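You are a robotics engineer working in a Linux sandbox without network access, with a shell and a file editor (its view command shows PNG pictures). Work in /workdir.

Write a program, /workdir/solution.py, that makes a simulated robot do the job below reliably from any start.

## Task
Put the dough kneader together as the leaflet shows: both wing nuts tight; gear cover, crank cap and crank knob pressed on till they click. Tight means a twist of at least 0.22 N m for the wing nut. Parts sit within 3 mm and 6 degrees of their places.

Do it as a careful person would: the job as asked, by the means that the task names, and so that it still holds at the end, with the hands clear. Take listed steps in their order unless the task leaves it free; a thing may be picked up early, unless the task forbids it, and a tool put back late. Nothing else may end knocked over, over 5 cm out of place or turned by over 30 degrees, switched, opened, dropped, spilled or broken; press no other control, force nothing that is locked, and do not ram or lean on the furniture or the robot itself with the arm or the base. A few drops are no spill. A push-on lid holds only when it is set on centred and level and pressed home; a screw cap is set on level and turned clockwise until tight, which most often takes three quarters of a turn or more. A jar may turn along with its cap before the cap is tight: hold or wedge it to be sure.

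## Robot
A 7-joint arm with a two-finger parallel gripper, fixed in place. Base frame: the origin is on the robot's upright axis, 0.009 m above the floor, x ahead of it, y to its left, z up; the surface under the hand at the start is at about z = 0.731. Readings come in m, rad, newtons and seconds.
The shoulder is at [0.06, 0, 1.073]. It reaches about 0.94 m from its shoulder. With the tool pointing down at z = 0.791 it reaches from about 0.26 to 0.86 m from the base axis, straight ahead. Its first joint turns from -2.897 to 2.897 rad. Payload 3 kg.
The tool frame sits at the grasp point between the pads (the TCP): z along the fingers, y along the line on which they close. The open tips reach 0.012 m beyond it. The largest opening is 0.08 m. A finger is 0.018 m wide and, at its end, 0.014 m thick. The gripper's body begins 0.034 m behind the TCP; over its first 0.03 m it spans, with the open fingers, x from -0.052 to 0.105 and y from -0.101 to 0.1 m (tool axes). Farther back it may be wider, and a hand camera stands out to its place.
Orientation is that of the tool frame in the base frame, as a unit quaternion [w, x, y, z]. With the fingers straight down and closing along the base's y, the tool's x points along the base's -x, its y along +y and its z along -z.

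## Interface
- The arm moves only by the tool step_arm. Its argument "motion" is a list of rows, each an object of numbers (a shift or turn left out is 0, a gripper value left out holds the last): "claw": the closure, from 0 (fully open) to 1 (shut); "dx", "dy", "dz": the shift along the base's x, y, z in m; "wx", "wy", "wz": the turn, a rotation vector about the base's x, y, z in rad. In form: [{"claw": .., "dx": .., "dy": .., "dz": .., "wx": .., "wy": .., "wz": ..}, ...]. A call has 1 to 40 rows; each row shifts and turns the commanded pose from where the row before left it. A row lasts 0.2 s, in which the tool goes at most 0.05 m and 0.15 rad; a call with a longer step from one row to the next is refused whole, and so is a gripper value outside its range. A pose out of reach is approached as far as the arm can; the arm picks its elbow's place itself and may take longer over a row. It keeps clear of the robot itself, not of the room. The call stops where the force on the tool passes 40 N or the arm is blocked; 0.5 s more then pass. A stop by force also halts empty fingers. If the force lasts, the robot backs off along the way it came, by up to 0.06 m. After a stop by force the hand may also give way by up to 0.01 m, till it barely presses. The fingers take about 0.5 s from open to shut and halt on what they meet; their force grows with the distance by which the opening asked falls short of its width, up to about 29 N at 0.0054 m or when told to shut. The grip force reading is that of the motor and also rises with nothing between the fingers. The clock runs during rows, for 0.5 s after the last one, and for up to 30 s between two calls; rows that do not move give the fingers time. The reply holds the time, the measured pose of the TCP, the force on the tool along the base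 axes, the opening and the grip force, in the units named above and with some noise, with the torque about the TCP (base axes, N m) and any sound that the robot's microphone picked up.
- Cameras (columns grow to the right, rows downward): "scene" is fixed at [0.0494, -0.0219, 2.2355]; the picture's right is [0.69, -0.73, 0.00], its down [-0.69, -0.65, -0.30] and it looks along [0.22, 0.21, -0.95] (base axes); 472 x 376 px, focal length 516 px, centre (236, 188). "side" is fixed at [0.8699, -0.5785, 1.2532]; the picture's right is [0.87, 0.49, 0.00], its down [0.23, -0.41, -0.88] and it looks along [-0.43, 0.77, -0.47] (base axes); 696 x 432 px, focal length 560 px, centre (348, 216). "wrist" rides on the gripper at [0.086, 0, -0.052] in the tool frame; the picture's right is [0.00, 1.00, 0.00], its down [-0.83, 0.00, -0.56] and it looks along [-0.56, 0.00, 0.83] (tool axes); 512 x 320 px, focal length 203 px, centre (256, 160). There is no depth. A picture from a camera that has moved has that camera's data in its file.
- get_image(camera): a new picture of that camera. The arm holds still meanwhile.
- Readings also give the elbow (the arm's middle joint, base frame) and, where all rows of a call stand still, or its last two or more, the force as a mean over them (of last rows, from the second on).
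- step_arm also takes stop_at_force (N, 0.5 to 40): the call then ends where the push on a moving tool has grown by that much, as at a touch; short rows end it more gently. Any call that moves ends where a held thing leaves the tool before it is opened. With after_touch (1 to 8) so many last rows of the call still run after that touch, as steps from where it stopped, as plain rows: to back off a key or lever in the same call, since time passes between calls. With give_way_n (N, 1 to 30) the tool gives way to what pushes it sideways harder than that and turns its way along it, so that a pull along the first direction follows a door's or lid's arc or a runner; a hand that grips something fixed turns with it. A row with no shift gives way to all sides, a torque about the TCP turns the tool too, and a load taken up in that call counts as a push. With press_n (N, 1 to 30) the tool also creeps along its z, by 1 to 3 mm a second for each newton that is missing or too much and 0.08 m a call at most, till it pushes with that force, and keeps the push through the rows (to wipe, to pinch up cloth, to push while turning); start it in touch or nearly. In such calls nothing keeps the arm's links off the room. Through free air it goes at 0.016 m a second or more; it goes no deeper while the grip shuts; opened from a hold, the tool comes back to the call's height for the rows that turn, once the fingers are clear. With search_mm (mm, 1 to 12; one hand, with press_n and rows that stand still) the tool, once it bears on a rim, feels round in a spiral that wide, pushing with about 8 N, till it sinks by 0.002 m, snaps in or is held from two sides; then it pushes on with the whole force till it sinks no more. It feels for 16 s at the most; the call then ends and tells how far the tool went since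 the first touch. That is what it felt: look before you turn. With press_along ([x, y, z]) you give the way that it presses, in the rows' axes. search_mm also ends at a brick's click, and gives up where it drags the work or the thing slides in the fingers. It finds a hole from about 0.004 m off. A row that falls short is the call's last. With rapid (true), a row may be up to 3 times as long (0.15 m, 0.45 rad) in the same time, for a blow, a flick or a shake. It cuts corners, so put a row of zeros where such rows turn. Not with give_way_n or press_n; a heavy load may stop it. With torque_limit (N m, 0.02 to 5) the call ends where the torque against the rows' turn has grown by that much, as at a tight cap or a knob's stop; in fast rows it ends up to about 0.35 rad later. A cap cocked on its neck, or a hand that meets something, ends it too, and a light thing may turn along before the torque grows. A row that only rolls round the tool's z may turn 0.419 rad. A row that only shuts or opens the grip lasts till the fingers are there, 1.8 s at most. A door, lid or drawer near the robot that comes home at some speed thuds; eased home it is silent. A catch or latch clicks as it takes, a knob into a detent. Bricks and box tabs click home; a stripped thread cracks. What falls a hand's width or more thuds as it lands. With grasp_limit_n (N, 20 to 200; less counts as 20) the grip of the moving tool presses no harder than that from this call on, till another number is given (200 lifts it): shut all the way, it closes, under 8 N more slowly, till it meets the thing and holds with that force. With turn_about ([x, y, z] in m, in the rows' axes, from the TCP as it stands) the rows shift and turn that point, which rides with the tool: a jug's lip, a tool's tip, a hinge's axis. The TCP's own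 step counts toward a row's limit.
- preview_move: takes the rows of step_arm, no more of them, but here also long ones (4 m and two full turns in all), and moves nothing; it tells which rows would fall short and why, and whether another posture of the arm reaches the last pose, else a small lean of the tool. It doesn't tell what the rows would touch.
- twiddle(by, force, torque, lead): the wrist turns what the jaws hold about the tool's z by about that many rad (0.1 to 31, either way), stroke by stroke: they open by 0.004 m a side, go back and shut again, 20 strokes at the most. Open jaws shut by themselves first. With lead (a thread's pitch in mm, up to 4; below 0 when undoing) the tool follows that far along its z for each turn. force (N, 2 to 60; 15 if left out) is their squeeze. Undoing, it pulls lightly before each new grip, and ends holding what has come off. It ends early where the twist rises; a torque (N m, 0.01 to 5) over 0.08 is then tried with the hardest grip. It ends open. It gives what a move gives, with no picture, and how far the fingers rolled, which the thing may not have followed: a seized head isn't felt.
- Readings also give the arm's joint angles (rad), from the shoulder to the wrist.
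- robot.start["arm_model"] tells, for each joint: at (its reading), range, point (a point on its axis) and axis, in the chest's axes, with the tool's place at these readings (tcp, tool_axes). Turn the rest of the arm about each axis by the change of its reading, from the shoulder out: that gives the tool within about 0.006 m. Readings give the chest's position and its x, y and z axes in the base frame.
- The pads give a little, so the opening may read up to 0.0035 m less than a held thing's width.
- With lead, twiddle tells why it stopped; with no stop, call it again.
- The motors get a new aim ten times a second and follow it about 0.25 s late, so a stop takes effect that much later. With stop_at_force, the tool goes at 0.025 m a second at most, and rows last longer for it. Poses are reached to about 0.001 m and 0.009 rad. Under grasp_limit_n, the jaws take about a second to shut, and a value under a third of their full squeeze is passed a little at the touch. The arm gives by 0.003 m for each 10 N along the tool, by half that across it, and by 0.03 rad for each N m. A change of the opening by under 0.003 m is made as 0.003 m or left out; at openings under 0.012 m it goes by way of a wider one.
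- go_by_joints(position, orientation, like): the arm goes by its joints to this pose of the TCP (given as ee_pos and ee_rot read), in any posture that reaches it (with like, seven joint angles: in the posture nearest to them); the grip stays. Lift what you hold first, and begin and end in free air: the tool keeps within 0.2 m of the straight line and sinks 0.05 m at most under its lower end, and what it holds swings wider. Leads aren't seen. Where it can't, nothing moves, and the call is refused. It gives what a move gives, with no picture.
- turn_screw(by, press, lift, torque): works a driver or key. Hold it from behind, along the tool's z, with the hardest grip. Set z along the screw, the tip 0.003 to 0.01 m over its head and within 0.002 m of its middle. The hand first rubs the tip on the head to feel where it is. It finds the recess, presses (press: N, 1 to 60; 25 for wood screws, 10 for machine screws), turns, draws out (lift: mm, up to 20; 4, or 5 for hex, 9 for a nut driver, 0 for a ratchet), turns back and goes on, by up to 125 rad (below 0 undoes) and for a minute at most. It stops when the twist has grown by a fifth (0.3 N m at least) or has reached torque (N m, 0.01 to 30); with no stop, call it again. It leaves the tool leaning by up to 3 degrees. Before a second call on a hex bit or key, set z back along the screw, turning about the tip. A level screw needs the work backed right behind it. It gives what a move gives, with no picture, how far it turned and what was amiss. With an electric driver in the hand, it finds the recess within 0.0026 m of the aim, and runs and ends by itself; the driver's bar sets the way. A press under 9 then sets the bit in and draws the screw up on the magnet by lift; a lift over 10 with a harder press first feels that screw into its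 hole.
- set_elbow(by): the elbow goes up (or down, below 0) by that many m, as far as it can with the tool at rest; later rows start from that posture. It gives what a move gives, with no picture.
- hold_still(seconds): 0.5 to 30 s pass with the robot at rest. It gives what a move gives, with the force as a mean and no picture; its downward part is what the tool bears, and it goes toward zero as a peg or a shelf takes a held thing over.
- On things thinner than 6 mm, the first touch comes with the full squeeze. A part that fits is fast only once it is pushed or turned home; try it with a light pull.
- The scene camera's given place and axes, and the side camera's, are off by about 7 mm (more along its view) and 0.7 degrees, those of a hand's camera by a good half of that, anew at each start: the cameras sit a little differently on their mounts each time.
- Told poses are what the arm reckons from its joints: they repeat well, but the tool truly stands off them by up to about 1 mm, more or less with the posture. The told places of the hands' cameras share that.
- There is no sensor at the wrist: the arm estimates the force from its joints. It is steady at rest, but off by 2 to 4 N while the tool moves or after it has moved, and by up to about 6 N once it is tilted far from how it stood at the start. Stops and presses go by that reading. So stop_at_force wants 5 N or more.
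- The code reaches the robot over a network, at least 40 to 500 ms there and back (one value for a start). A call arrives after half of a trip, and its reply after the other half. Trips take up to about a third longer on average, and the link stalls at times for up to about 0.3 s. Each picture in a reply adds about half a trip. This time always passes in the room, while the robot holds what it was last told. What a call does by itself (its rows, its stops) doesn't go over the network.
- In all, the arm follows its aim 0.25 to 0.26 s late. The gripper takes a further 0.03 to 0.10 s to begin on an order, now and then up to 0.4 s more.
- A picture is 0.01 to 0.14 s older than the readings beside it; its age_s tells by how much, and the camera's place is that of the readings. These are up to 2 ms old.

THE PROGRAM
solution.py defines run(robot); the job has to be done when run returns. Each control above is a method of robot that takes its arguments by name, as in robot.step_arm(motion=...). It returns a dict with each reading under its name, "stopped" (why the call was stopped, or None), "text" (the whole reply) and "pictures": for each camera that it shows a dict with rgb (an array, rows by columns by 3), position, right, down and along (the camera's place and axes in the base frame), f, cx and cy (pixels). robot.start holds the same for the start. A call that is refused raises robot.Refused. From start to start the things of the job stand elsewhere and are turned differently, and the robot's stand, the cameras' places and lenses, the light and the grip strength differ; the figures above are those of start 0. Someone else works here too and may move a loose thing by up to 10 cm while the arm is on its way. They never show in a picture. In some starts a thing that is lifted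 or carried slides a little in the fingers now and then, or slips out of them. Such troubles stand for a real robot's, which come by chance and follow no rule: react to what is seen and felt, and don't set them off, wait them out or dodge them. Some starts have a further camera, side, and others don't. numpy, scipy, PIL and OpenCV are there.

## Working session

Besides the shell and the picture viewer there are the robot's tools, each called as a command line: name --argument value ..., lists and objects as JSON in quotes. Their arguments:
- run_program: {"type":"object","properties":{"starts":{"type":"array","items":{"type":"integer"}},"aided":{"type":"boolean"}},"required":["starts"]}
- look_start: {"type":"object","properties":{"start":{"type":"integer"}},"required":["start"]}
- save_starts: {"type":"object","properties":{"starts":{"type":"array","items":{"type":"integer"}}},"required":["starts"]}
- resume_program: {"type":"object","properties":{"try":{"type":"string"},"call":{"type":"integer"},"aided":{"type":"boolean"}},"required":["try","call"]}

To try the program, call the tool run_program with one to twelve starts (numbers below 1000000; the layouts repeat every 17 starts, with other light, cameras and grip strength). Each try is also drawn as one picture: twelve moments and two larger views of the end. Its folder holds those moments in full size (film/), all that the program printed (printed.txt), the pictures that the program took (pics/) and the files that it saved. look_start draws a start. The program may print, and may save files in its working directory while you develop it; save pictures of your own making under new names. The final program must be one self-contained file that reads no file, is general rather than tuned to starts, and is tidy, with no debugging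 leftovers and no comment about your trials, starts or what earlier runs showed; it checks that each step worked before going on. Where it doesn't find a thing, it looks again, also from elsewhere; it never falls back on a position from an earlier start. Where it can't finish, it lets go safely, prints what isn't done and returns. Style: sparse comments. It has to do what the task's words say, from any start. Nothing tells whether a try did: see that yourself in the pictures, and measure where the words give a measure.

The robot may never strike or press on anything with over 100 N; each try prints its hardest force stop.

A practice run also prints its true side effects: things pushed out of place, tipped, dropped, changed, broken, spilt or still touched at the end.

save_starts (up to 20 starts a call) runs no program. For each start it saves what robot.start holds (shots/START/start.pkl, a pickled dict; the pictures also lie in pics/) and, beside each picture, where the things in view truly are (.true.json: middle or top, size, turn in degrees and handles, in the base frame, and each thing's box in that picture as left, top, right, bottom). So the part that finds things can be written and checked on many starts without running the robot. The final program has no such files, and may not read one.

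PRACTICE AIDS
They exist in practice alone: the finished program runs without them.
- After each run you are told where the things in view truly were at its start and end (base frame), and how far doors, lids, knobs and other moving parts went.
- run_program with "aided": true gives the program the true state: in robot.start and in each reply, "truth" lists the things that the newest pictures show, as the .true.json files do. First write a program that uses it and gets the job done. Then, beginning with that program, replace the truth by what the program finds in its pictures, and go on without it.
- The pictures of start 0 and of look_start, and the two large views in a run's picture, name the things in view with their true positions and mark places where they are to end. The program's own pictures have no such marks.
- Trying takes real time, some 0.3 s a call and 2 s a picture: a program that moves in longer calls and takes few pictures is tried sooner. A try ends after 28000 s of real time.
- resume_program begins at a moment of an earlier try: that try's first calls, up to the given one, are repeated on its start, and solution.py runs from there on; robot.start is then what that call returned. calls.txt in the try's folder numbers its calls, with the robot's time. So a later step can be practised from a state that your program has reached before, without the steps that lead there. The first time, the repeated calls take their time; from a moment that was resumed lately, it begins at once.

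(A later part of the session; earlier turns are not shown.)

```bash
cd /workdir && cat src/h_handle.py
```

```text
# ---------------------------------------------------------------- taking and leaving things

class Grip:
    """A place to pinch (mm). The pads meet the part at z, with the grasp point further back;
    the tips have to stay above the height ledge."""

    def __init__(self, z, back, width, count=24, phase=0.0, x=0, r=0, y=0, slope=0.0, ledge=-99, cost=0):
        self.back, self.width, self.ledge, self.cost = back * MM, width * MM, ledge * MM, cost
        self.frames = [shift(x * MM) @ spin(phase + k * TURN / count) @ pose(vec(r, y, z) * MM, (slope, 0, 0))
                       for k in range(count)]
        if abs(slope) > 1:
            self.frames += [frame @ spin(np.pi) for frame in self.frames]


GRIPS = dict(
    bowl=[Grip(81, 4, 4, y=-80, slope=0.17), Grip(81, 4, 4, y=80, slope=-0.17)],
    shaft=[Grip(114, 4, 10, 6, np.pi / 6), Grip(55, 7, 10, 6, np.pi / 6, cost=8), Grip(16, 6, 22, cost=12)],
    blade=[Grip(43, 6, 22), Grip(12, 6, 4, 3, r=26, cost=12), Grip(12, 6, 4, 3, np.pi, r=-26, cost=12)],
    sleeve=[Grip(94, 4, 20), Grip(55, 6, 20, cost=8), Grip(15, 6, 20, cost=12)],
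    bridge=[Grip(4, 4, 58, 2), Grip(4, 8, 58, 2, cost=1)], washer=[Grip(0.8, 6.2, 16)],
    bush=[Grip(12.5, 8.5, 26), Grip(8, 6, 16, slope=np.pi / 2, cost=4)],
    nut=[Grip(6, 8, 16, 2), Grip(7.5, 7, 15, slope=np.pi / 2, cost=12)]
    + [Grip(14, 6, 35.5, 2, np.pi / 2 + skew, cost=1 + 12 * abs(skew)) for skew in (0, -0.33, 0.33)],
    gear=[Grip(14, 7.5, 22, ledge=8), Grip(5, 8, 48, cost=8)],
    pinion=[Grip(28, 5, 15), Grip(31, 8, 15, cost=1), Grip(43, 7, 10, 6, np.pi / 6, cost=3), Grip(53, 8, 7, cost=12),
            Grip(12, 6, 24, cost=8), Grip(28.5, 7, 57, slope=np.pi / 2, cost=8)],
    cover=[Grip(z, 6, 58, 2, x=x, cost=abs(x - 10) / 10 + (22 - z) / 5) for x in (-18, 10, 40) for z in (22, 8)]
    + [Grip(15.7, 3, 31.5, 2, x=10, y=-24 * side, slope=side * np.pi / 2, cost=3) for side in (-1, 1)],
    dripper=[Grip(38, 8.5, 35), Grip(27, 6, 35, cost=4)], rod=[Grip(75, 8, 18), Grip(45, 8, 8, cost=8)],
    knob=[Grip(23, 4, 26), Grip(17, 6, 34, slope=np.pi / 2, cost=4)],
    crank=[Grip(7, 7.5, 22, 2), Grip(5, 8.5, 14, 2, x=36, cost=2), Grip(4, 5, 8, 2, x=36, slope=np.pi / 2, cost=3)],
    cap=[Grip(5.5, 8.5, 18), Grip(6, 7, 12, slope=np.pi / 2, cost=4)])
LEANS = np.radians((-45, -40, -35, -30, -22, -15, -8, 0, 8, 15, 22, 30, 35, 40, 45))
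TILTS = Rotation.from_rotvec([(x, y, 0) for x in np.arange(-1, 1.01, 0.1) for y in np.arange(-1.25, 1.26, 0.05)
                              if np.hypot(x, y) < 1.26]).as_matrix()
FLATTEST = 0.3
MAKESHIFTS = [(-0.4, 0), (-0.2, 0), (0.2, 0), (0.4, 0), (0, -5 * MM), (0, 5 * MM)]
TIPPY = dict(shaft=12, sleeve=12, dripper=35, rod=35, washer=20, bridge=8)
BLOCKED = 100


def barred(strain):
    return strain if strain < BLOCKED else np.inf


class Grasp:
    """A hand at a thing, where the thing will then be in the hand, and how far up the pads it will reach."""

    def __init__(self, hand, hold, width, bite, cost):
        self.hand, self.hold, self.width, self.bite = hand, hold, width, bite
        self.cost = cost + 20 * ramp(bite, 4 * MM, -1 * MM)
        self.opening = min(width + 0.014, 0.08)


def hands_at(grip, T):
    """Hands whose pads lie flat on the grip's faces, with a cost for leaning."""
    for at in (T @ frame for frame in grip.frames):
        upright = T[2, 2] > 0.9
        if abs(at[2, 1]) > 0.6:
            continue
        if not upright:
            at = at @ pose(turn=(0, np.arctan2(at[2, 0], at[2, 2]), 0))
        for lean in LEANS:
            cost = 6 * abs(lean) + bool(lean) if upright else 20 * at[2, 1] ** 2
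            yield at @ pose(turn=(0, -lean, 0)), grip.cost + cost


def off_floor(hand, tips, floor):
    """The hand, moved so that its tips clear the floor, and how far it had to go up."""
    lack = max(floor - lowest(hand, tips), 0)
    if abs(hand[2, 0]) > 0.2:
        hand = hand @ shift(np.clip(lack / hand[2, 0], -5 * MM, 5 * MM))
    lack = max(floor - lowest(hand, tips), 0)
    return shift(z=lack) @ hand, lack


def bite_of(cloud, hand, width):
    x, y, z = apply(inv(hand), cloud).T
    touched = [(abs(x) < 9 * MM) & (abs(side * y - width / 2) < 2.5 * MM) for side in (-1, 1)]
    return 12 * MM + min(z[pad].max(initial=-1) for pad in touched)


def leaving_pose(thing, hold):
    """The best pose in which a hand can leave its load on the level z = 0, and how far from good it is."""
    kind, hands = thing.kind, np.r_[TILTS, [hold[:3, :3].T]]
    hand_ups = hands[:, 2]
    ups = hand_ups @ hold[:3, :3]
    bottoms = (ups @ kind.shape.cloud.T).min(1)
    drops = np.zeros(len(hands))
    for boxes, gap in ((finger_boxes(0.04), 1 * MM), (BODY, 5 * MM)):
        low = (boxes * hand_ups[:, None, None]).min(2).sum(2).min(1)
        drops = np.maximum(drops, gap - low + hand_ups @ hold[:3, 3] + bottoms)
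    rests = vec(*[norm(tilt_of(rest)) for rest in kind.rests[kind.name in ("dripper", "rod"):]])
    off = abs(np.arccos(ups[:, 2:].clip(-1, 1)) - rests) / np.where(rests, 0.7, min(kind.tipping, 0.7))
    costs = ((0.4 * off + 0.9 * off.clip(0, 1.1) ** 3 + (0.9 + 0.2 * thing.set_downs) * (rests - rests.min())).min(1)
             + (drops / 0.035) ** 2 + 0.2 * abs(hand_ups[:, 1]) + 9 * (hand_ups[:, 2] < FLATTEST))
    k = costs.argmin()
    T = pose(turn=Rotation.from_matrix(hands[k] @ hold[:3, :3]).as_rotvec())
    return pose((*-apply(T, kind.middle)[:2], drops[k] - bottoms[k])) @ T, costs[k]


class Handler(Bench):
    def strain(self, points, T, opening):
        """How awkward it is to bring the hand to T; BLOCKED or more if it can't be done."""
        if not in_reach(T) or T[2, 2] < FLATTEST:
            return 10 * BLOCKED
        corners, above = apply(T, BODY_CORNERS), T @ shift(z=0.045)
        gap = (corners[:, 2] - self.ground.floor(corners)).min() - 1 * MM
        for hand in [T, T @ shift(z=0.02)] + [shift(z=z) @ above for z in (0, 0.04, 0.08)]:
            gap = min(gap, room(points, reachable(hand), hand_boxes(opening)))
            if gap < -1 * MM:
                return BLOCKED * (1 + ramp(gap, 0, -0.02))
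        forearm = Forearm(T)
        gap = min(gap, forearm.room(points, self.table + 0.015) / 2 - 3 * MM)
        kink = max(ramp(forearm.bend, 0.3, -0.05), ramp(abs(forearm.roll - 0.785), 2.55, 2.9))
        kink *= ramp(T[2, 2], 0.99, 0.92)
        return (BLOCKED * (ramp(gap, 3 * MM, -1 * MM) ** 3 + kink ** 2) + 3 * ramp(gap, 0.02, 0) ** 2
                + 12 * ramp(leeway(points, T, self.table), 0.02, -0.01) ** 2
                + 0.1 * (roll_of(T) - 0.5) ** 2 + 2 * abs(radius(T[:3, 3]) - 0.5))

    def grasps_of(self, thing, makeshifts):
        """A makeshift is a sideways tilt, which the thing follows as the fingers shut, and a step back."""
        kind, T, cloud = thing.kind, thing.T, thing.cloud
        if not kind.period:
            T = T @ spin(np.arctan2(T[2, 1], T[2, 0]))
        bottom = cloud[:, 2].min()
        propped = kind.name in ("washer", "bridge") and 12 * MM < bottom - self.table < 24 * MM
        for grip in GRIPS[kind.name]:
            tips = finger_boxes(grip.width + 0.014)
            under = np.vstack([box_corners(*box) for box in tips[::3]])
            least = max(bottom - propped * 8 * MM, T[2, 3] + grip.ledge if T[2, 2] > 0.9 else 0, self.table)
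            for at, cost in hands_at(grip, T):
                if propped and kind.name == "washer":
                    cost += 20 * abs(at[:3, 1] @ self.base.T[:3, 1])
                for twist, step in makeshifts:
                    tipping = at @ pose(turn=(np.clip(twist, -0.016 / grip.width, 0.016 / grip.width), 0, 0)) @ inv(at)
                    hand = tipping @ at @ shift(step, 0, grip.back)
                    floor = max(least, self.ground.floor(apply(hand, under)).max()) + 1 * MM
                    hand, raised = off_floor(hand, tips, floor)
                    square = inv(tipping) @ hand
                    if (raised < 0.0135 - grip.back and abs((inv(at) @ square)[0, 3]) < 8 * MM and in_reach(hand)
                            and room(cloud, square, hand_boxes(grip.width + 5 * MM)) > 0):
                        bite = bite_of(cloud, hand, grip.width) if raised else 0.01
                        if bite > -1.5 * MM:
                            yield Grasp(hand, inv(square) @ thing.T, grip.width, bite,
                                        cost + (2 * raised + abs(step)) / MM + 40 * abs(twist))

    def choose_grasp(self, thing, goals, points):
        """The best grasp, and whether it can take the thing straight to one of the goals."""
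        others, name, best = self.obstacles(thing), thing.kind.name, ((None, False), 3 * BLOCKED)

        @functools.cache
        def taking(grasp):
            if room(points, grasp.hand, finger_boxes(grasp.width)) < -1 * MM:
                return np.inf
            return barred(self.strain(points, grasp.hand, grasp.opening))

        def effort(plan):
            grasp, direct = plan
            if taking(grasp) == np.inf:
                return np.inf
            if not direct:
                return taking(grasp) + 20 * leaving_pose(thing, grasp.hold)[1]
            placing = cheapest(goals, lambda goal: self.strain(others, goal @ inv(grasp.hold), grasp.width + 0.008))
            return taking(grasp) + barred(placing[1])

        for makeshifts in ([(0, 0)], MAKESHIFTS):
            plans = []
            for grasp in self.grasps_of(thing, makeshifts):
                cost = grasp.cost + 8 * sum(alike(grasp.hand, T, 0.01, 0.3) for T in thing.misses) ** 2
                plans.append(((grasp, False), cost + 10 + TIPPY.get(name, 0)))
                if grasp.hold[2, 2] > FLATTEST and (name != "nut" or grasp.hold[2, 2] > 0.999 and grasp.width < 0.02):
                    plans.append(((grasp, True), cost + 50 * (1 - grasp.hold[2, 2]) - 3))
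            best = min(best, cheapest(plans, effort), key=second)
            if best[1] < 35:
                break
        log('  grasp', thing.kind.name, '%.1f' % best[1], (g := best[0][0]) and '%s cost %.1f roll %.2f lean %.0f w %.0f' % (show(g.hold), g.cost, roll_of(g.hand), np.degrees(norm(tilt_of(g.hand))), g.width * 1000), best[0][1])
        return best[0]

    def in_place(self, thing, view):
        """False if one picture shows that the thing is not where it should be."""
        kind = thing.kind
        T, edges = fit(kind.shape, thing.T, self.seeing([view], thing), (2, 2, 0.2, 0, 0, 1))
        log('  in place', thing.kind.name, show(inv(thing.T) @ T), '%.2f' % (edges / thing.kind.typical))
        doubt = (3.5 if kind.name == "bowl" else 2) * MM
        return not edges or edges > 0.55 * kind.typical and alike(T, thing.T, doubt, 0.1)

    def take(self, thing, grasp):
        arm = self.arm
        depth = apply(grasp.hold, thing.kind.shape.cloud)[:, 2].max()
        above = reachable(grasp.hand @ shift(z=min(depth, 0.03) + 0.027))
        thing.misses.append(grasp.hand)
        self.travel(above, grasp.opening)
        self.mind_forearm(self.obstacles(), grasp.hand)
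        if norm(thing.middle - self.doubted) > 2 * MM and not self.in_place(thing, arm.look()):
            self.doubted, thing.misses = thing.middle, []
            raise Trouble(f"the {thing.kind.name} has moved")
        arm.settle(grasp.hand, tolerance=0.5 * MM)
        if not alike(arm.hand, grasp.hand, 3 * MM, 0.05):
            log('  blocked', show(inv(grasp.hand) @ arm.hand), extra(arm))
            tips = np.outer((1, -1), (0, grasp.opening / 2 + 7 * MM, 0)) - 12 * MM * UP
            self.felt = np.r_[self.felt, apply(arm.hand, tips)]
            arm.line(above)
            raise Trouble("something is in the way of the fingers")
        if grasp.bite < 2 * MM:
            arm.press(5)
        elif arm.stopped:
            arm.line(shift(z=0.5 * MM) @ arm.hand)
        arm.jaws(0)
        log('  closed', '%.1f' % (grasp.bite * 1000), arm.width, arm.force, show(inv(grasp.hand) @ arm.hand))
        if arm.width < max(grasp.width - 6 * MM, 1 * MM) or arm.width > grasp.width + 3 * MM:
            arm.jaws(grasp.opening)
            arm.line(above)
            raise Trouble("the fingers missed the part")
        self.held, self.felt, arm.loaded = thing, self.felt[:0], True
        thing.fallen, thing.misses, thing.not_at = False, [], []
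        self.hold = self.pinch = pose((inv(arm.hand) @ grasp.hand)[:3, 3] * (1, 0, 1)) @ grasp.hold
        arm.follow([reachable(shift(z=z * MM) @ arm.aim) for z in (2, 5, 9, 14, 20, 29, 41, 55, 55)])
        self.track()

    def track(self):
        """Sees how the load sits in the hand now."""
        kind, (view,) = self.held.kind, self.seeing([self.arm.look()], self.held)
        slack = (0.3, 0.5, 4, 0.7, 2, 6 if kind.period or kind.name == "bowl" else 0)
        fine, coarse = (1.5, 1, 0.7, 0.7), (3, 2, 1, 0.7)
        starts = [(self.pinch, fine, 0.03), (self.pinch, np.geomspace(10, 0.7, 8), 0.02), (self.hold, fine, 0.01)]
        starts += [(shift(z=z * MM) @ self.hold, coarse, 0) for z in (-7, -3, 3)]
        tries = [(*fit(kind.shape, view.hand @ hold, [view], slack, sigmas, view.hand), bonus)
                 for hold, sigmas, bonus in starts]
        T, edges, _ = max(tries, key=lambda found: found[1] + found[2])
        log('   track', show(inv(view.hand) @ T @ inv(self.pinch)), np.array([t[1] for t in tries]), self.arm.width)
        if edges > 0.45 * kind.typical:
            self.hold = inv(view.hand) @ T
        return view

    def let_go(self):
        arm, thing = self.arm, self.held
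        arm.ease()
        depth = apply(self.hold, thing.kind.shape.cloud)[:, 2].max()
        thing.T, self.held, arm.loaded = arm.hand @ self.hold, None, False
        arm.follow([arm.hand] * 3, min(arm.width + 0.01, 0.08))
        arm.withdraw(min(depth, 0.03) + 0.03)

    def grounded(self, thing):
        """The thing's pose, lowered onto the table."""
        return shift(z=self.ground.floor(thing.middle) - thing.cloud[:, 2].min()) @ thing.T

    def free_spot(self, points):
        """A pose for the load on a bare part of the table, where it can be taken again."""
        kind, ground = self.held.kind, self.ground
        rest = leaving_pose(self.held, self.hold)[0]
        cloud, grip = apply(rest, kind.shape.cloud), GRIPS[kind.name][0]
        span = norm(cloud[:, :2]).max() + 0.03 * ramp(rest[2, 2], 1, 0.9) + cloud[:, 2].min()
        mess = maximum_filter(cv2.GaussianBlur(ground.mess, (0, 0), 1), int(2 * (0.7 * span + 0.025) / ground.CELL))
        spots, mess = ground.grid[::8, ::8].reshape(-1, 3), mess[::8, ::8].ravel()
        spots = np.c_[spots[:, :2], ground.floor(spots)]
        gaps = cKDTree(points[:, :2]).query(spots[:, :2])[0] - span
        costs = (10 * mess + 20 * ramp(gaps, 0.08, 0.01) ** 2 + 2 * norm(spots - self.arm.hand[:3, 3])
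                 + 100 * ramp(abs(norm(spots[:, :2] - SHOULDER[:2]) - 0.55), 0.22, 0.4))

        def effort(T):
            leaving = self.strain(points, T @ inv(self.hold), self.arm.width + 0.01)
            if leaving >= BLOCKED:
                return 3 * leaving
            spot = apply(T, kind.middle)
            spot[2] = ground.floor(spot)
            if rest[2, 2] < 0.7:
                hands = [leaning(spot + 0.02 * UP, np.arctan2(T[1, 2], T[0, 2]) + np.pi, 0.52)]
            else:
                hands = [standing(spot, yaw_of(T)) @ frame @ shift(z=grip.back)
                         for frame in grip.frames[::len(grip.frames) // 2]]
            return leaving + min(BLOCKED / 2, *(self.strain(points, hand, 0.08) for hand in hands))

        T, _ = cheapest([(standing(spots[k], yaw) @ rest, costs[k])
                         for k in np.argsort(costs)[:250] for yaw in np.arange(12) * TURN / 12], effort)
        log('  spot', show(inv(self.base.T) @ T), '%.1f' % _, 'hand lean %.0f' % np.degrees(norm(tilt_of(T @ inv(self.hold)))))
        return T

    def put_down(self, points):
        thing, hand = self.held, self.free_spot(points) @ inv(self.hold)
        self.travel(reachable(shift(z=0.03) @ hand))
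        self.arm.line(shift(z=-1 * MM) @ hand, 2 * MM, stop_at_force=7)
        self.let_go()
        thing.T, thing.fallen = self.grounded(thing), thing.T[2, 2] < 0.99
        thing.set_downs += 1

    def drag(self, thing):
        """Draws a thing that can't be taken towards open ground, with the shut fingers on its top."""
        self.felt = self.felt[:0]
        arm, points, cloud, floor = self.arm, self.obstacles(thing), thing.cloud, self.ground.floor
        tree, ways, plans = cKDTree(points[:, :2]), [], []
        for way in at_height(polygon(0.04, 16), 0):
            gaps = vec(*[tree.query((cloud + part * way)[:, :2])[0].min() for part in (0.3, 0.6, 1)])
            around = thing.middle + way + at_height(polygon(thing.kind.size + 0.02, 12), 0)
            uphill = np.mean(floor(around) > max(floor(cloud).max(), cloud[:, 2].min() + 4 * MM))
            again = sum(norm((thing.middle + way - T[:3, 3])[:2]) < 0.02 for T in thing.misses)
            brink = ramp(self.ground.at(self.ground.inland, thing.middle + way), 0.04, 0)
            ways.append((way, 20 * (ramp(gaps, 0.1, 0) ** 3).sum() + 60 * uphill + 20 * again + 100 * brink ** 2
                         + 250 * ramp(abs(radius(thing.middle + way) - 0.52), 0.22, 0.42)))
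        rim = (min(cloud, key=radius) - thing.top) * (1, 1, 0)
        for share, roll, lean in itertools.product((0, 0.25, 0.45), np.arange(-6, 14) * np.pi / 12,
                                                   (-0.75, -0.6, -0.3, 0, 0.3, 0.6)):
            edge = leaning(thing.top + share * rim, bearing(thing.top) + roll, lean)
            plans += [((edge @ shift(np.sign(lean) * 9 * MM, 0, 12 * MM), way), cost + 10 * abs(lean) + 20 * share)
                      for way, cost in sorted(ways, key=second)[:4]]

        def effort(plan):
            hand, way = plan
            return barred(max(self.strain(points, hand, 0), self.strain(points, pose(way) @ hand, 0)))

        plan, _ = cheapest(plans, effort)
        if plan is None:
            raise Trouble(f"the {thing.kind.name} can't be reached")
        hand, way = plan
        log('  drag', show(inv(thing.T) @ hand), way @ self.base.T[:3, :3] * 1000, '%.1f' % _, 'roll %.2f' % roll_of(hand), Forearm(pose(way) @ hand).room(points, 0))
        thing.misses.append(hand)
        self.travel(reachable(shift(z=0.025) @ hand), 0)
        arm.follow(straight(arm.aim, hand, 2 * MM) + straight(hand, shift(z=-0.014) @ hand, 2 * MM), stop_at_force=7)
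        arm.line(pose(way) @ arm.aim, 2 * MM, press_n=7, press_along=[0, 0, -1])
        arm.line(reachable(shift(z=0.04) @ arm.aim))
        thing.T, thing.fallen = pose(way) @ thing.T, True

    def seize(self, thing, goals):
        """Takes the thing or else drags it; True if it is then held so that it can go to one of the goals."""
        grasp, direct = self.choose_grasp(thing, goals, self.obstacles(thing))
        if grasp:
            self.take(thing, grasp)
        else:
            self.drag(thing)
        return direct

    def fetch(self, thing, goals):
        """Takes the thing for one of the goals, setting it down on the way if need be."""
        for _ in range(5):
            self.locate(thing)
            if self.seize(thing, goals):
                return
            if self.held:
                self.put_down(self.obstacles())
        raise Trouble(f"the {thing.kind.name} can't be taken as it lies")
```

```bash
cd /workdir && awk '/STEP 3 sleeve/{f=1} f' runs/037_start99/log.txt | cut -c1-170 | head -70
```

```text
STEP 3 sleeve None
  review base [-0.04  0.58 -0.18] yaw 0.4 tilt [ 0. -0.] 0.83
  closeup sleeve [-3.78 -5.22  0.96] yaw 0.0 tilt [-2.6 -0. ] 0.40
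  rescan sleeve [454.19 371.52   4.47] yaw -8.8 tilt [-13.8 -88.9] 0.40 [0.4  0.21 0.4 ]
  searched sleeve []
  searched sleeve [('[442.85 343.25  28.87] yaw -27.5 tilt [-41.5 -79.9]', '0.53'), ('[-204.42   80.62    7.94] yaw 27.1 tilt [0. 0.]', '0.52')]
  closeup sleeve [-11.3    7.55  -2.4 ] yaw 0.9 tilt [5.  5.5] 0.42
  rescan sleeve [448.52 348.99  17.45] yaw -21.4 tilt [-32.2 -78.1] 0.42 [0.42 0.26 0.42]
  closeup sleeve [-0.32 -0.07 -0.43] yaw -16.0 tilt [0. 0.] 0.64
  rescan sleeve [-204.68   80.41    7.51] yaw 11.1 tilt [0. 0.] 0.64 [0.64 0.64 0.21]
  searched sleeve [('[448.59 356.43  17.15] yaw -16.6 tilt [-23.3 -78.3]', '0.53')]
  closeup sleeve [-6.56  3.27 -2.72] yaw 0.1 tilt [0.4 0. ] 0.38
  rescan sleeve [362.09 407.67  12.03] yaw 149.3 tilt [46.  77.4] 0.41 [0.38 0.16 0.41]
  grasp sleeve -1.9 [  0.  -0. -98.] yaw -127.3 tilt [0. 0.] cost 0.0 roll 0.40 lean 0 w 20 True
  in place sleeve [-0.01  0.17 -0.06] yaw 0.0 tilt [0. 0.] 1.25
  closed 10.0 0.0199 [ 0.7 -0.7  1.1] [ 0.12 -0.34 -0.32] yaw -0.1 tilt [ 0.2 -0.1]
   track [ 0.01 -0.36  0.13] yaw 0.0 tilt [ 0.1 -0.2] [0.86 0.86 0.86 0.65 0.86 0.86] 0.0199
   track [ 0.02 -0.4   0.2 ] yaw 0.0 tilt [ 0.2 -0.1] [0.85 0.85 0.86 0.66 0.86 0.86] 0.0199
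  in place base [ 0.1  -0.91 -0.  ] yaw -0.4 tilt [ 0. -0.] 1.08
   track [ 0.02 -0.39  0.21] yaw 0.0 tilt [ 0.2 -0.2] [0.83 0.83 0.84 0.65 0.84 0.68] 0.0199
  settled [  0.14  -0.08 125.83] yaw 0.3 tilt [ 0.  -0.1] [0. 0. 0.]
  lower 0 [ -0.29   0.18 108.93] yaw -0.3 tilt [ 0.2 -0.1] [0.3 0.6 0.6] stopped in row 12: the force on the tool
  rub [-0.21  0.51 76.63] yaw -0.0 tilt [0.  0.2] [-1.3 -0.7 -0.1] 
  lower 1 [ 0.03  0.36 -0.27] yaw -0.0 tilt [0.  0.2] [ 0.1 -1.3  3. ] 
   track [-0.01 -0.2   0.08] yaw 0.0 tilt [ 0.1 -0.7] [0.76 0.76 0.76 0.63 0.76 0.6 ] 0.0199
  press 8 [-0.62  1.36 -0.4 ] yaw -0.0 tilt [0.5 0.5] [-0.2 -2.7  7.2] 
  review base [-0.15 -0.17  0.09] yaw -0.1 tilt [ 0. -0.] 0.83
  review sleeve [-119.66   -0.4    19.29] yaw 0.4 tilt [0. 0.] 0.44
  PLACED sleeve [ 0.09 -0.52 -0.71] 5.7186809878022286e-08 0.4383548381725736
TROUBLE the sleeve does not sit right 
  review base [ 0.02  0.23 -0.16] yaw 0.1 tilt [ 0. -0.] 0.82
  closeup sleeve [-0.03  0.07 -0.17] yaw -6.6 tilt [0. 0.] 0.45
  rescan sleeve [-119.71   -0.38   19.28] yaw -6.3 tilt [0. 0.] 0.45 [0.45 0.45 0.14]
  closeup sleeve [-0.13 -1.32  0.15] yaw 3.3 tilt [-0.  0.] 0.44
  rescan sleeve [-120.6    -0.3    19.81] yaw 18.4 tilt [0.3 0.6] 0.44 [0.44 0.44 0.14]
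  searched sleeve [('[-202.28  146.19    7.  ] yaw 5.5 tilt [0. 0.]', '0.60'), ('[-172.07 -194.86    3.55] yaw 178.0 tilt [ 3.2 89.9]', '0.55'), ('[ -44.53 -199.16    5.1
  closeup sleeve [ 0.13 -1.03  0.29] yaw -10.1 tilt [0. 0.] 0.78
  rescan sleeve [-202.05  145.18    7.29] yaw -4.6 tilt [0. 0.] 0.78 [0.78 0.78 0.22]
  grasp sleeve -1.8 [  0.  -0. -98.] yaw -148.2 tilt [0. 0.] cost 0.0 roll 0.54 lean 0 w 20 True
  in place sleeve [-0.33  0.41 -0.03] yaw 0.0 tilt [0. 0.] 1.18
  closed 10.0 0.0195 [0.2 0.5 1.3] [-0.02 -0.48  0.16] yaw -0.5 tilt [ 0.3 -0.1]
   track [ 0.03 -0.28  0.71] yaw -0.0 tilt [ 0.1 -0.4] [0.87 0.87 0.87 0.64 0.66 0.87] 0.0195
   track [ 0.01 -0.33  0.71] yaw 0.0 tilt [ 0.1 -0.4] [0.88 0.88 0.88 0.62 0.88 0.88] 0.0195
  in place base [ 0.43 -0.8  -0.  ] yaw -0.3 tilt [ 0. -0.] 0.92
   track [ 0.02 -0.32  0.72] yaw 0.0 tilt [ 0.1 -0.5] [0.85 0.85 0.85 0.58 0.85 0.63] 0.0195
  settled [ -0.1    0.   125.32] yaw -0.1 tilt [0.2 0.2] [0. 0. 0.]
  lower 0 [  0.16   0.38 109.22] yaw -0.1 tilt [0.2 0.2] [-0.5 -0.3  0.9] stopped in row 12: the force on the tool
  rub [ -0.22   0.89 104.91] yaw 0.2 tilt [0.1 0.3] [-0.5 -0.1  4.6] 
  lower 1 [ -0.23   1.11 104.91] yaw 0.3 tilt [0.1 0.3] [-0.2  0.3  0.5] stopped in row 4: the force on the tool 
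  rub [ -0.34   0.82 104.91] yaw 0.3 tilt [0.1 0.2] [0.3 0.  5.2] 
  lower 2 [ -0.35   0.59 104.71] yaw 0.3 tilt [0.1 0.1] [ 0.1 -0.1  1.8] stopped in row 4: the force on the tool 
   track [ 0.03 -0.31  0.89] yaw -0.0 tilt [ 0.3 -0.8] [0.81 0.81 0.81 0.57 0.81 0.81] 0.0195
  lower 3 [  0.49  -0.03 104.89] yaw 0.3 tilt [0.1 0.3] [-0.5  0.1  1.8] stopped in row 4: the force on the tool 
  rub [  0.83  -0.14 104.88] yaw 0.3 tilt [-0.   0.1] [-0.7  1.3  4.2] 
  lower 4 [  0.34   0.73 104.68] yaw 0.3 tilt [-0.   0.1] [-0.2  0.7  0.7] stopped in row 4: the force on the tool 
   track [ 0.02 -0.31  1.03] yaw -0.0 tilt [ 0.4 -1.1] [0.82 0.82 0.82 0.58 0.82 0.64] 0.0193
  lower 5 [ -0.56   0.19 104.83] yaw 0.3 tilt [-0.1 -0. ] [0.5 0.7 2. ] stopped in row 5: the force on the tool 
  rub [ -0.8   -0.26 104.73] yaw 0.4 tilt [-0.2  0.2] [ 0.5 -0.3  4.7] 
  lower 6 [  0.06  -0.23 104.83] yaw 0.3 tilt [-0.2  0.4] [1.  0.2 0.8] stopped in row 4: the force on the tool 
   track [ 0.02 -0.35  1.25] yaw -0.0 tilt [ 0.3 -1.1] [0.8  0.8  0.8  0.56 0.8  0.8 ] 0.0193
  lower 7 [ -0.79   0.94 105.15] yaw 0.3 tilt [0.  0.3] [ 1.2 -0.3  1.5] stopped in row 5: the force on the tool 
  rub [ -1.64   1.57 105.15] yaw 0.2 tilt [0.1 0.2] [-0.5 -0.3  5.5] 
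  lower 8 [ -0.46  -0.18 105.05] yaw 0.2 tilt [0.1 0.4] [-0.2  0.2  1.2] stopped in row 5: the force on the tool 
   track [ 0.01 -0.34  1.37] yaw 0.0 tilt [ 0.2 -0.9] [0.79 0.79 0.79 0.56 0.79 0.61] 0.0191
TROUBLE the sleeve does not go in 
  review base [ 0.4  -0.46 -0.17] yaw -0.3 tilt [ 0. -0.] 0.70
   track [ 0.03 -0.35  1.36] yaw 0.0 tilt [ 0.2 -1.2] [0.87 0.87 0.87 0.63 0.87 0.67] 0.0189
  in place base [-0.12 -0.65  0.  ] yaw -0.2 tilt [ 0. -0.] 0.94
   track [ 0.03 -0.35  1.38] yaw 0.0 tilt [ 0.1 -1.1] [0.8  0.8  0.81 0.58 0.81 0.62] 0.0189
  settled [  0.24   0.03 125.45] yaw -0.1 tilt [-0.  -0.2] [0. 0. 0.]
```

```bash
cd /workdir && cat src/d_vision.py src/e_find.py
```

```text
# ---------------------------------------------------------------- pictures and fitting

SLOPE_UNIT = np.float32(1 / 32)


def box_corners(low, high):
    return np.array([(x, y, z) for x in (low[0], high[0]) for y in (low[1], high[1]) for z in (low[2], high[2])])


def finger_boxes(opening):
    """Boxes (hand frame) round the pads and fingers."""
    half = opening / 2 / MM
    one = [((-9.5, half - 0.5, -12), (9.5, half + 14.5, 9)), ((-10.5, half + 2, 9), (10.5, half + 21, 20)),
           ((-11, half, 20), (11, half + 27, 45))]
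    other = [((a[0], -b[1], a[2]), (b[0], -a[1], b[2])) for a, b in one]
    return np.array(one + other) * MM


def sample(image, uv):
    flat = uv.reshape(-1, 1, 2) if uv.ndim == 2 else uv
    values = cv2.remap(image, flat.astype(np.float32), None, cv2.INTER_LINEAR)
    return values[:, 0] if uv.ndim == 2 else values


class View:
    """A picture with its camera; correction is shared by all pictures of one camera."""

    def __init__(self, picture, correction, opening=None):
        axes = np.c_[picture["right"], picture["down"], picture["along"]]
        self.told = pose(picture["position"], Rotation.from_matrix(axes).as_rotvec())
        self.hand = self.told @ inv(MOUNT)
        self.correction, self.f = correction, picture["f"]
        self.centre = vec(picture["cx"], picture["cy"]) - 0.5
        self.rgb = np.ascontiguousarray(picture["rgb"], np.uint8)
        self.free = np.zeros(self.rgb.shape[:2], np.uint8)
        self.free[3:-3, 3:-3] = 255
        self.covers, self.tints, self._shadows = [], {}, {}
        r, g, b = cv2.split(self.rgb.astype(np.float32))
        image = cv2.GaussianBlur(cv2.merge([(r + g + b) / 3, (r - g) * 0.7, ((r + g) / 2 - b) * 0.6]), (0, 0), 0.6)
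        self.slopes = [cv2.Scharr(image, cv2.CV_32F, 1 - k, k).astype(np.int16) for k in (0, 1)]
        if opening is not None:
            self.free[-14:] = 0
            for low, high in finger_boxes(opening):
                uv = self.project(apply(self.hand, box_corners(low - 0.7 * MM, high + 0.7 * MM)))
                cv2.fillConvexPoly(self.free, cv2.convexHull(np.round(uv).astype(np.int32)), 0)

    @property
    def camera(self):
        return self.told @ self.correction

    def unexplained(self):
        """The free pixels that show no known thing."""
        mask = self.free.copy()
        for shape, T in self.covers:
            if T.tobytes() not in self._shadows:
                self._shadows[T.tobytes()] = np.flatnonzero(cv2.dilate(silhouette(self, [(shape, T)]), np.ones((3, 3))))
            mask.flat[self._shadows[T.tobytes()]] = 0
        return mask

    def project(self, points):
        local = apply(inv(self.camera), points)
        return local[..., :2] / np.maximum(local[..., 2:], 0.005) * self.f + self.centre


class Outline:
    """The edges of a shape that one view shows."""
    WEAK = 2.5

    def __init__(self, shape, T, view, most=2000):
        self.view = view
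        eye = view.camera[:3, 3]
        points, tangents = shape.edges(apply(inv(T), eye), most)
        world = apply(T, points)
        keep = sample(view.free, view.project(world)) == 255 if len(points) else np.zeros(0, bool)
        for other, place in view.covers:
            if keep.any():
                keep[keep] = ~other.hides(apply(inv(place), world[keep]), apply(inv(place), eye))
        self.points, self.tangents = points[keep], tangents[keep]

    def draw(self, T):
        uv = self.view.project(apply(T, self.points))
        way = self.view.project(apply(T, self.points + self.tangents * 1e-4)) - uv
        length = norm(way)
        return uv, unit(way)[:, ::-1] * (1, -1), length / max(length.max(), 1e-9)

    def strength(self, uv, normals):
        """Gradient across the edge, and from 0 to 1 how much it looks like one."""
        gx, gy = (sample(slope, uv) * SLOPE_UNIT for slope in self.view.slopes)
        nx, ny = normals[..., :1].astype(np.float32), normals[..., 1:].astype(np.float32)
        across, along = ((gx * nx + gy * ny) ** 2).sum(-1), ((gy * nx - gx * ny) ** 2).sum(-1)
        return np.sqrt(across), across / (across + 4 * along + self.WEAK ** 2)

    def support(self, T, aside):
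        uv, normals, weight = self.draw(T)
        return (self.strength(uv + aside, normals)[1] * weight).sum(), weight.sum()

    def search(self, T, reach):
        self.uv, self.normals, self.weight = self.draw(T)
        steps = np.arange(-np.ceil(reach) - 1, np.ceil(reach) + 1.5)
        slope, quality = self.strength(self.uv[:, None] + steps[:, None] * self.normals[:, None], self.normals[:, None])
        before, here, after = slope[:, :-2], slope[:, 1:-1], slope[:, 2:]
        peak = (here > before) & (here >= after)
        self.offsets = steps[1:-1] + peak * 0.5 * (after - before) / np.maximum(2 * here - before - after, 1e-6)
        self.quality = quality[:, 1:-1] * peak

    def pull(self, T, sigma):
        """Jacobians for the shape's and the camera's twist, residuals and weights."""
        relative = inv(self.view.camera) @ T
        local = apply(relative, self.points)
        flat = local[:, :2] / local[:, 2:]
        moved = ((flat * self.view.f + self.view.centre - self.uv) * self.normals).sum(1)
        gaps = self.offsets - moved[:, None]
        votes = self.quality * np.exp(-0.5 * (gaps / sigma) ** 2)
        total = votes.sum(1) + 1e-9
        grade = np.c_[self.normals, -(self.normals * flat).sum(1)] * self.view.f / local[:, 2:]
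        own = grade @ relative[:3, :3]
        return (np.c_[own, np.cross(self.points, own)], -np.c_[grade, np.cross(local, grade)],
                (votes * gaps).sum(1) / total, self.weight * total / (total + 0.25))


def outlines(shape, T, views):
    return [line for line in (Outline(shape, T, view) for view in views) if len(line.points) > 5]


def match(lines, T, aside=0):
    """From 0 to 1: how much of the expected edges the pictures show."""
    found, expected = np.sum([(0, 1e-6)] + [line.support(T, aside) for line in lines], 0)
    return found / expected


def fit(shape, T, views, slack, sigmas=(2.5, 1.5, 1.0, 0.7), about=None):
    """Moves T till the edges agree. slack is the doubt (mm, degrees) along the axes of the frame about."""
    pivot = np.eye(4) if about is None else inv(T) @ about
    carry = np.kron(np.eye(2), pivot[:3, :3])
    carry[:3, 3:] = np.cross(pivot[:3, 3], pivot[:3, :3].T).T
    prior = 1 / (vec(*slack) * np.repeat((MM, np.pi / 180), 3) + 1e-7) ** 2
    first, lines = T @ pivot, []
    for stage, sigma in enumerate(sigmas):
        if stage % 2 == 0:
            lines = outlines(shape, T, views)
        for line in lines:
            line.search(T, 2.5 * sigma)
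        for _ in range(4):
            drift = inv(first) @ T @ pivot
            H, g = np.diag(prior), -prior * np.r_[drift[:3, 3], turn_of(drift)]
            for line in lines:
                J, _, gap, weight = line.pull(T, sigma)
                J, weight = J @ carry, weight * 0.2 / sigma ** 2
                H, g = H + (J.T * weight) @ J / 1.5, g + J.T @ (weight * gap)
            step = np.linalg.solve(H, g)
            T = T @ pivot @ pose(step[:3], step[3:]) @ inv(pivot)
    return T, match(lines, T)


def calibrate(correction, shape, T, views):
    """Fits the camera's seat, in place, together with the pose of a level thing."""
    for sigma in (8, 5, 3, 2, 1, 0.7, 0.7):
        prior = sigma ** 2 * np.r_[1, 1, 1, 1e9, 1e9, 1, np.full(3, 2e5), np.full(3, 1e5)]
        lines = outlines(shape, T, views)
        for line in lines:
            line.search(T, 2.5 * sigma)
        for _ in range(5):
            H, g = np.diag(prior), -prior * np.r_[np.zeros(6), correction[:3, 3], turn_of(correction)]
            for line in lines:
                own, seat, gap, weight = line.pull(T, sigma)
                J = np.c_[own, seat]
                H, g = H + (J.T * weight) @ J, g + J.T @ (weight * gap)
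            steps = 1.5 * np.linalg.solve(H, g).reshape(2, 2, 3)
            T, correction[:] = T @ pose(*steps[0]), correction @ pose(*steps[1])
    return standing(T[:3, 3], yaw_of(T))


# ---------------------------------------------------------------- searching pictures

def ramp(values, low, high):
    return np.clip((values - low) / (high - low), 0, 1)


def level_grid(frame, xs, ys, cell):
    x, y = np.meshgrid(np.arange(*xs, cell), np.arange(*ys, cell))
    return apply(frame, np.dstack([x, y, 0 * x])).astype(np.float32)


def hue_of(view):
    """How warm, how yellow and how light each pixel is."""
    r, g, b = cv2.split(np.log(cv2.GaussianBlur(view.rgb, (0, 0), 0.6) + np.float32(8)))
    return cv2.merge([r - g, g - b, np.maximum(np.maximum(r, g), b) - np.median(g[::4, ::4])])


def tint_map(view, tint):
    """From 0 to 1 for each pixel: how well its colour agrees with the tint."""
    if tint not in view.tints:
        warm, yellow, light = cv2.split(hue_of(view))
        if tint == "red":
            agrees = ramp(warm - yellow, 0.15, 0.35) * ramp(warm, 0.2, 0.45)
        elif tint == "brass":
            agrees = ramp(yellow - warm, 0.15, 0.35) * ramp(yellow, 0.3, 0.5)
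        elif tint == "blue":
            agrees = ramp(-yellow, 0.05, 0.25) * ramp(-warm, 0.15, 0.35)
        elif tint == "black":
            agrees = ramp(-light, -0.3, 0.5) * ramp(-np.hypot(warm - 0.06, yellow - 0.06) - 0.2 * light, -0.24, -0.1)
        elif tint == "edgy":
            steepness = np.sqrt(sum(((slope * SLOPE_UNIT) ** 2).sum(-1) for slope in view.slopes))
            agrees = ramp(cv2.GaussianBlur(steepness.clip(0, 20), (0, 0), 2.2), 2, 8)
        else:
            agrees = ramp(-np.hypot(warm - 0.06, 0.7 * (yellow - 0.08)), -0.22, -0.1)
            darkest = -0.3 if tint == "white" else -1
            agrees = 0.3 + 0.7 * agrees if tint == "steel" else agrees * ramp(light, darkest, 0.2)
        view.tints[tint] = (agrees * 255).astype(np.uint8)
    return view.tints[tint] / np.float32(255)


def silhouette(view, placed):
    mask = np.zeros_like(view.free)
    for shape, T in placed:
        faces = apply(T, shape.faces)
        ahead = (apply(inv(view.camera), faces)[..., 2] > 0.02).all(1)
        for face in np.round(view.project(faces[ahead]) * 8).astype(np.int32):
            cv2.fillConvexPoly(mask, face, 255, cv2.LINE_8, 3)
    return mask


def worth(view, points):
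    """How well the view shows these places: near and steep is best."""
    way = view.camera[:3, 3] - points
    return (sample(view.free, view.project(points)) == 255) * np.maximum(way[..., 2], 0) / norm(way) ** 3


def best_views(views, kind, place, count):
    around = place + at_height(polygon(kind.span, 6), 0)
    merits = [worth(view, np.r_[around, [place]]).sum() for view in views]
    return [views[k] for k in np.argsort(merits)[::-1][:count] if merits[k] > 0]


def ridges(image, half):
    """What belongs to straight lines that are longer than twice half."""
    strokes = [cv2.line(np.zeros((2 * half + 1,) * 2, np.uint8), half - end, half + end, 1)
               for end in np.round(polygon(half, 32)[:16]).astype(int)]
    return np.max([cv2.morphologyEx(image, cv2.MORPH_OPEN, stroke) for stroke in strokes], 0)


def likely_places(kind, views, grid, rest=np.eye(4)):
    """The places of a level grid above which the kind's tint shows in all views, best first, and how well."""
    cell, heights = norm(grid[0, 1] - grid[0, 0]), apply(rest, kind.spots)[:, 2] + kind.floors.mean()
    total, weights = np.zeros((2, len(heights)) + grid.shape[:2])
    for view in views:
        agrees, unexplained = tint_map(view, kind.tint), view.unexplained()
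        if kind.tint in ("white", "silver", "steel", "black") and kind.blob < 25 * MM:
            agrees = agrees * tint_map(view, "edgy")
        for k, height in enumerate(heights):
            uv = view.project(grid + UP * height)
            known = sample(unexplained, uv) < 128
            weight = worth(view, grid + UP * height) * np.where(known, 0.2, 1)
            share = cv2.GaussianBlur(sample(agrees, uv) * ~known, (0, 0), 0.5 * kind.blob / cell)
            total[k] += weight * np.sqrt(share)
            weights[k] += weight
    shares = (total / (weights + 3)) ** 2
    blobs = [share - cv2.GaussianBlur(share, (0, 0), 1.5 * kind.span / cell) for share in shares]
    merit = np.prod(np.maximum(blobs, 0), 0) ** (1 / len(heights))
    merit -= ridges(merit.astype(np.float32), int(max(1.6 * kind.size, 0.022) / cell))
    peaks = (merit == maximum_filter(merit, int(2 * kind.blob / cell) + 3)) & (merit > 0.01)
    peaks &= norm(grid[..., :2] - SHOULDER[:2]) < 0.97
    order = np.argsort(-merit[peaks])
    return grid[peaks][order], merit[peaks][order]


def edge_maps(view, low, high, slop):
    """For eight directions: whether an edge lies within slop pixels, in a window of the picture."""
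    gx, gy = (slope[low[1]:high[1], low[0]:high[0]] * SLOPE_UNIT for slope in view.slopes)
    xx, xy, yy = ((a * b).sum(-1) for a, b in ((gx, gx), (gx, gy), (gy, gy)))
    maps = []
    for angle in np.arange(8) * np.pi / 8:
        c, s = np.float32(heading(angle)[:2])
        across = xx * c * c + 2 * xy * c * s + yy * s * s
        quality = across / (4 * (xx + yy) - 3 * across + 16)
        maps.append(cv2.GaussianBlur(cv2.dilate(quality, np.ones((2 * int(slop) + 1,) * 2)), (0, 0), 0.4 + slop / 2))
    maps = np.array(maps)
    return maps - 0.5 * maps.mean(0)


def scan(kind, poses, shifts, views, slop):
    """Tries every pose at every shift and gives each pose at its best shift, best first."""
    totals, counts = np.zeros((len(poses), len(shifts))), np.full(len(poses), 8.0)
    middle = apply(poses[0], kind.middle)
    room = box_corners(middle + shifts.min(0) - kind.size, middle + shifts.max(0) + kind.size)
    for view in views:
        corners = np.clip(view.project(room), 0, view.free.shape[::-1]).astype(int)
        low, high = corners.min(0), corners.max(0)
        if (high - low).min() < 6:
            continue
        maps = edge_maps(view, low, high, slop * view.f / norm(view.camera[:3, 3] - middle))
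        for k, T in enumerate(poses):
            line = Outline(kind.shape, T, view, most=140)
            if len(line.points) > 5:
                _, normals, weight = line.draw(T)
                ways = np.round(np.arctan2(normals[:, 1], normals[:, 0]) * 8 / np.pi).astype(int) % 8
                uv = view.project(apply(T, line.points) + shifts[:, None])
                uv = np.clip(uv - low + 0.5, 0, high - low - 1).astype(int)
                totals[k] += maps[ways, uv[..., 1], uv[..., 0]] @ weight
                counts[k] += weight.sum()
    return [pose(shifts[totals[k].argmax()]) @ poses[k] for k in np.argsort(-totals.max(1) / counts)]


def tint_share(kind, T, views):
    masks = [(silhouette(view, [(kind.shape, T)]) & view.free) > 0 for view in views]
    return sum(tint_map(view, kind.tint)[mask].sum() for view, mask in zip(views, masks)) / (np.sum(masks) + 1)


def merit_of(kind, T, views):
    """Near 1 where the pictures show this kind at T."""
    lines = outlines(kind.shape, T, views)
    chance = np.median([match(lines, T, aside) for aside in polygon(24, 6)])
    edges = (match(lines, T) - 0.6 * chance) / kind.typical
    askew = min(abs(norm(tilt_of(T)) - norm(tilt_of(rest))) for rest in kind.rests)
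    posture = ramp(askew, 1.3, 0.35) * (1 if T[2, 2] > 0.9 else 0.92)
    return edges * posture * ramp(tint_share(kind, T, views), -0.2, 0.35)


def evidence(kind, T, views):
    """Grows with every edge that the pose explains and shrinks with every one that it makes up."""
    return sum(np.dot(line.support(T, 0), (1, -0.3)) for line in outlines(kind.shape, T, views))


def refine(kind, T, views, blur):
    about = pose(apply(T, kind.middle))
    rough, tries = np.geomspace(blur, 1.5, 2 + int(blur / 2)), []
    for tilt, bonus in ((0, 0.02), (15, 0)):
        moved, _ = fit(kind.shape, T, views, (15, 15, 9, tilt, tilt, 15), rough, about)
        moved, edges = fit(kind.shape, moved, views, (4, 4, 3, tilt / 3, tilt / 3, 9), (1.5, 1, 0.7, 0.7), about)
        tries.append((moved, edges + bonus))
    T, _ = max(tries, key=second)
    return T, merit_of(kind, T, views)


def identify(kind, place, views, rest):
    """The best pose of the kind, resting in that way near a place on the table, and its merit."""
    rest = pose(-apply(rest, kind.middle) * (1, 1, 0)) @ rest
    views = best_views(views, kind, place + apply(rest, kind.middle), 4)
    span = norm(apply(rest, kind.shape.cloud)[:, :2]).max()
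    step = max(span / 14, 1.3 * MM)
    period = kind.period if abs(rest[2, 2]) > 0.999 else TURN
    turns = max(1, int(np.ceil(period * span / step / 2.5)))
    poses = [standing(place, k * period / turns) @ rest for k in range(turns)]
    across = np.arange(-10, 11) * step
    shifts = np.array([(x, y, z) for x in across for y in across for z in kind.floors])
    best = scan(kind, poses, shifts, views, step / 2)[:2]
    return max((refine(kind, T, views, 2 + step / 2 / MM) for T in best), key=second)


def levelled(kind, T, views):
    """The pose in close views; a tilt that is too small to be seen counts as none."""
    T, _ = fit(kind.shape, T, views, (2, 2, 2, 3, 3, 3 if kind.period else 0), (1.5, 1, 0.7, 0.7))
    if norm(tilt_of(T)) * kind.size > 0.7 * MM:
        return T
    level = standing(apply(T, kind.middle), yaw_of(T)) @ pose(-kind.middle)
    return fit(kind.shape, level, views, (1, 1, 1, 0, 0, 3 if kind.period else 0), (1, 0.7))[0]


def keyed(kind, T, views):
    """Turns a toothed wheel by whole teeth till its hexagon agrees."""
    shape = HEXES[kind.name]
    tries = [fit(shape, T @ spin(angle), views, (0.2, 0.2, 0.2, 0, 0, 15)) for angle in np.arange(4) * TURN / 24]
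    seen = yaw_of(inv(T) @ max(tries, key=second)[0])
    log('   keyed', np.degrees(wrap(seen - np.arange(0, 3.1, kind.period), TURN / 6)), np.array([m for _, m in tries]))
    return T @ spin(min(np.arange(0, 3.1, kind.period), key=lambda angle: abs(wrap(seen - angle, TURN / 6))))


def depth_in(mask):
    return cv2.distanceTransform(mask.astype(np.uint8), cv2.DIST_L2, 3) * Ground.CELL


def opened(mask, r):
    """The mask without what is narrower than a disc of radius r."""
    return mask & (depth_in(depth_in(mask) < r) < 1.4 * r)


class Ground:
    """A map round the base: bare table, wooden boards and foreign things such as the leaflet."""
    CELL, BOARD = 3 * MM, 8 * MM

    def __init__(self, frame):
        self.grid = level_grid(frame, (-0.62, 0.66), (-0.26, 0.46), self.CELL)
        self.frame = standing(self.grid[0, 0], yaw_of(frame))
        self.behind = apply(inv(frame), self.grid)[..., 1] > 0
        self.mess = self.inland = self.boards = self.foreign = np.zeros_like(self.behind)
        self.fence = np.zeros((0, 3))

    def chart(self, views):
        uvs = [view.project(self.grid) for view in views]
        weights = np.array([worth(view, self.grid) for view in views])
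        seen = weights.any(0)
        weights *= [sample(view.unexplained(), uv) == 255 for view, uv in zip(views, uvs)]
        weights /= weights.sum(0) + 1e-6
        hues = np.array([sample(hue_of(view), uv)[..., :2] for view, uv in zip(views, uvs)])
        means = (hues * weights[..., None]).sum(0)[weights.any(0)]
        warm, yellow = np.moveaxis(hues - np.median(means[means[:, 0] < np.quantile(means[:, 0], 0.4)], 0), -1, 0)
        bare = (weights * ((abs(warm - yellow) < 0.19) & (abs(warm) < 0.19))).sum(0)
        wood = (weights * ((abs(warm - 0.48) < 0.22) & (abs(yellow - 0.26) < 0.16))).sum(0)
        self.foreign = opened((bare + wood < 0.3) & (weights.any(0) | ~seen), 0.03) & self.behind
        off_table, off_wood = ~opened(bare > 0.4, 0.006), ~opened(wood > 0.4, 0.006)
        self.boards = (depth_in(off_wood) < depth_in(off_table)) & ~opened(off_wood, 0.05)
        outline = cv2.convexHull(cv2.findNonZero(np.uint8(opened(bare > 0.4, 0.012))))
        self.inland = depth_in(np.pad(cv2.fillConvexPoly(np.zeros(bare.shape, np.uint8), outline, 1), 1))[1:-1, 1:-1]
        edges = sum(weight * sample(tint_map(view, "edgy"), uv) for view, uv, weight in zip(views, uvs, weights))
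        self.mess = edges + ramp(bare + wood, 0.6, 0) + 0.15 * self.boards + 9 * np.exp(-self.inland / 0.008)
        heights = np.minimum(3 * depth_in(self.foreign), 0.25)
        rim = self.foreign & (heights < 0.25)
        self.fence = (self.grid + heights[..., None] * UP)[::2, ::4][rim[::2, ::4]]

    def at(self, layer, points):
        cells = np.round(apply(inv(self.frame), points)[..., 1::-1] / self.CELL).astype(int)
        return layer[tuple(np.moveaxis(np.clip(cells, 0, np.array(layer.shape) - 1), -1, 0))]

    def floor(self, points):
        return self.frame[2, 3] + self.BOARD * self.at(self.boards, points)
```

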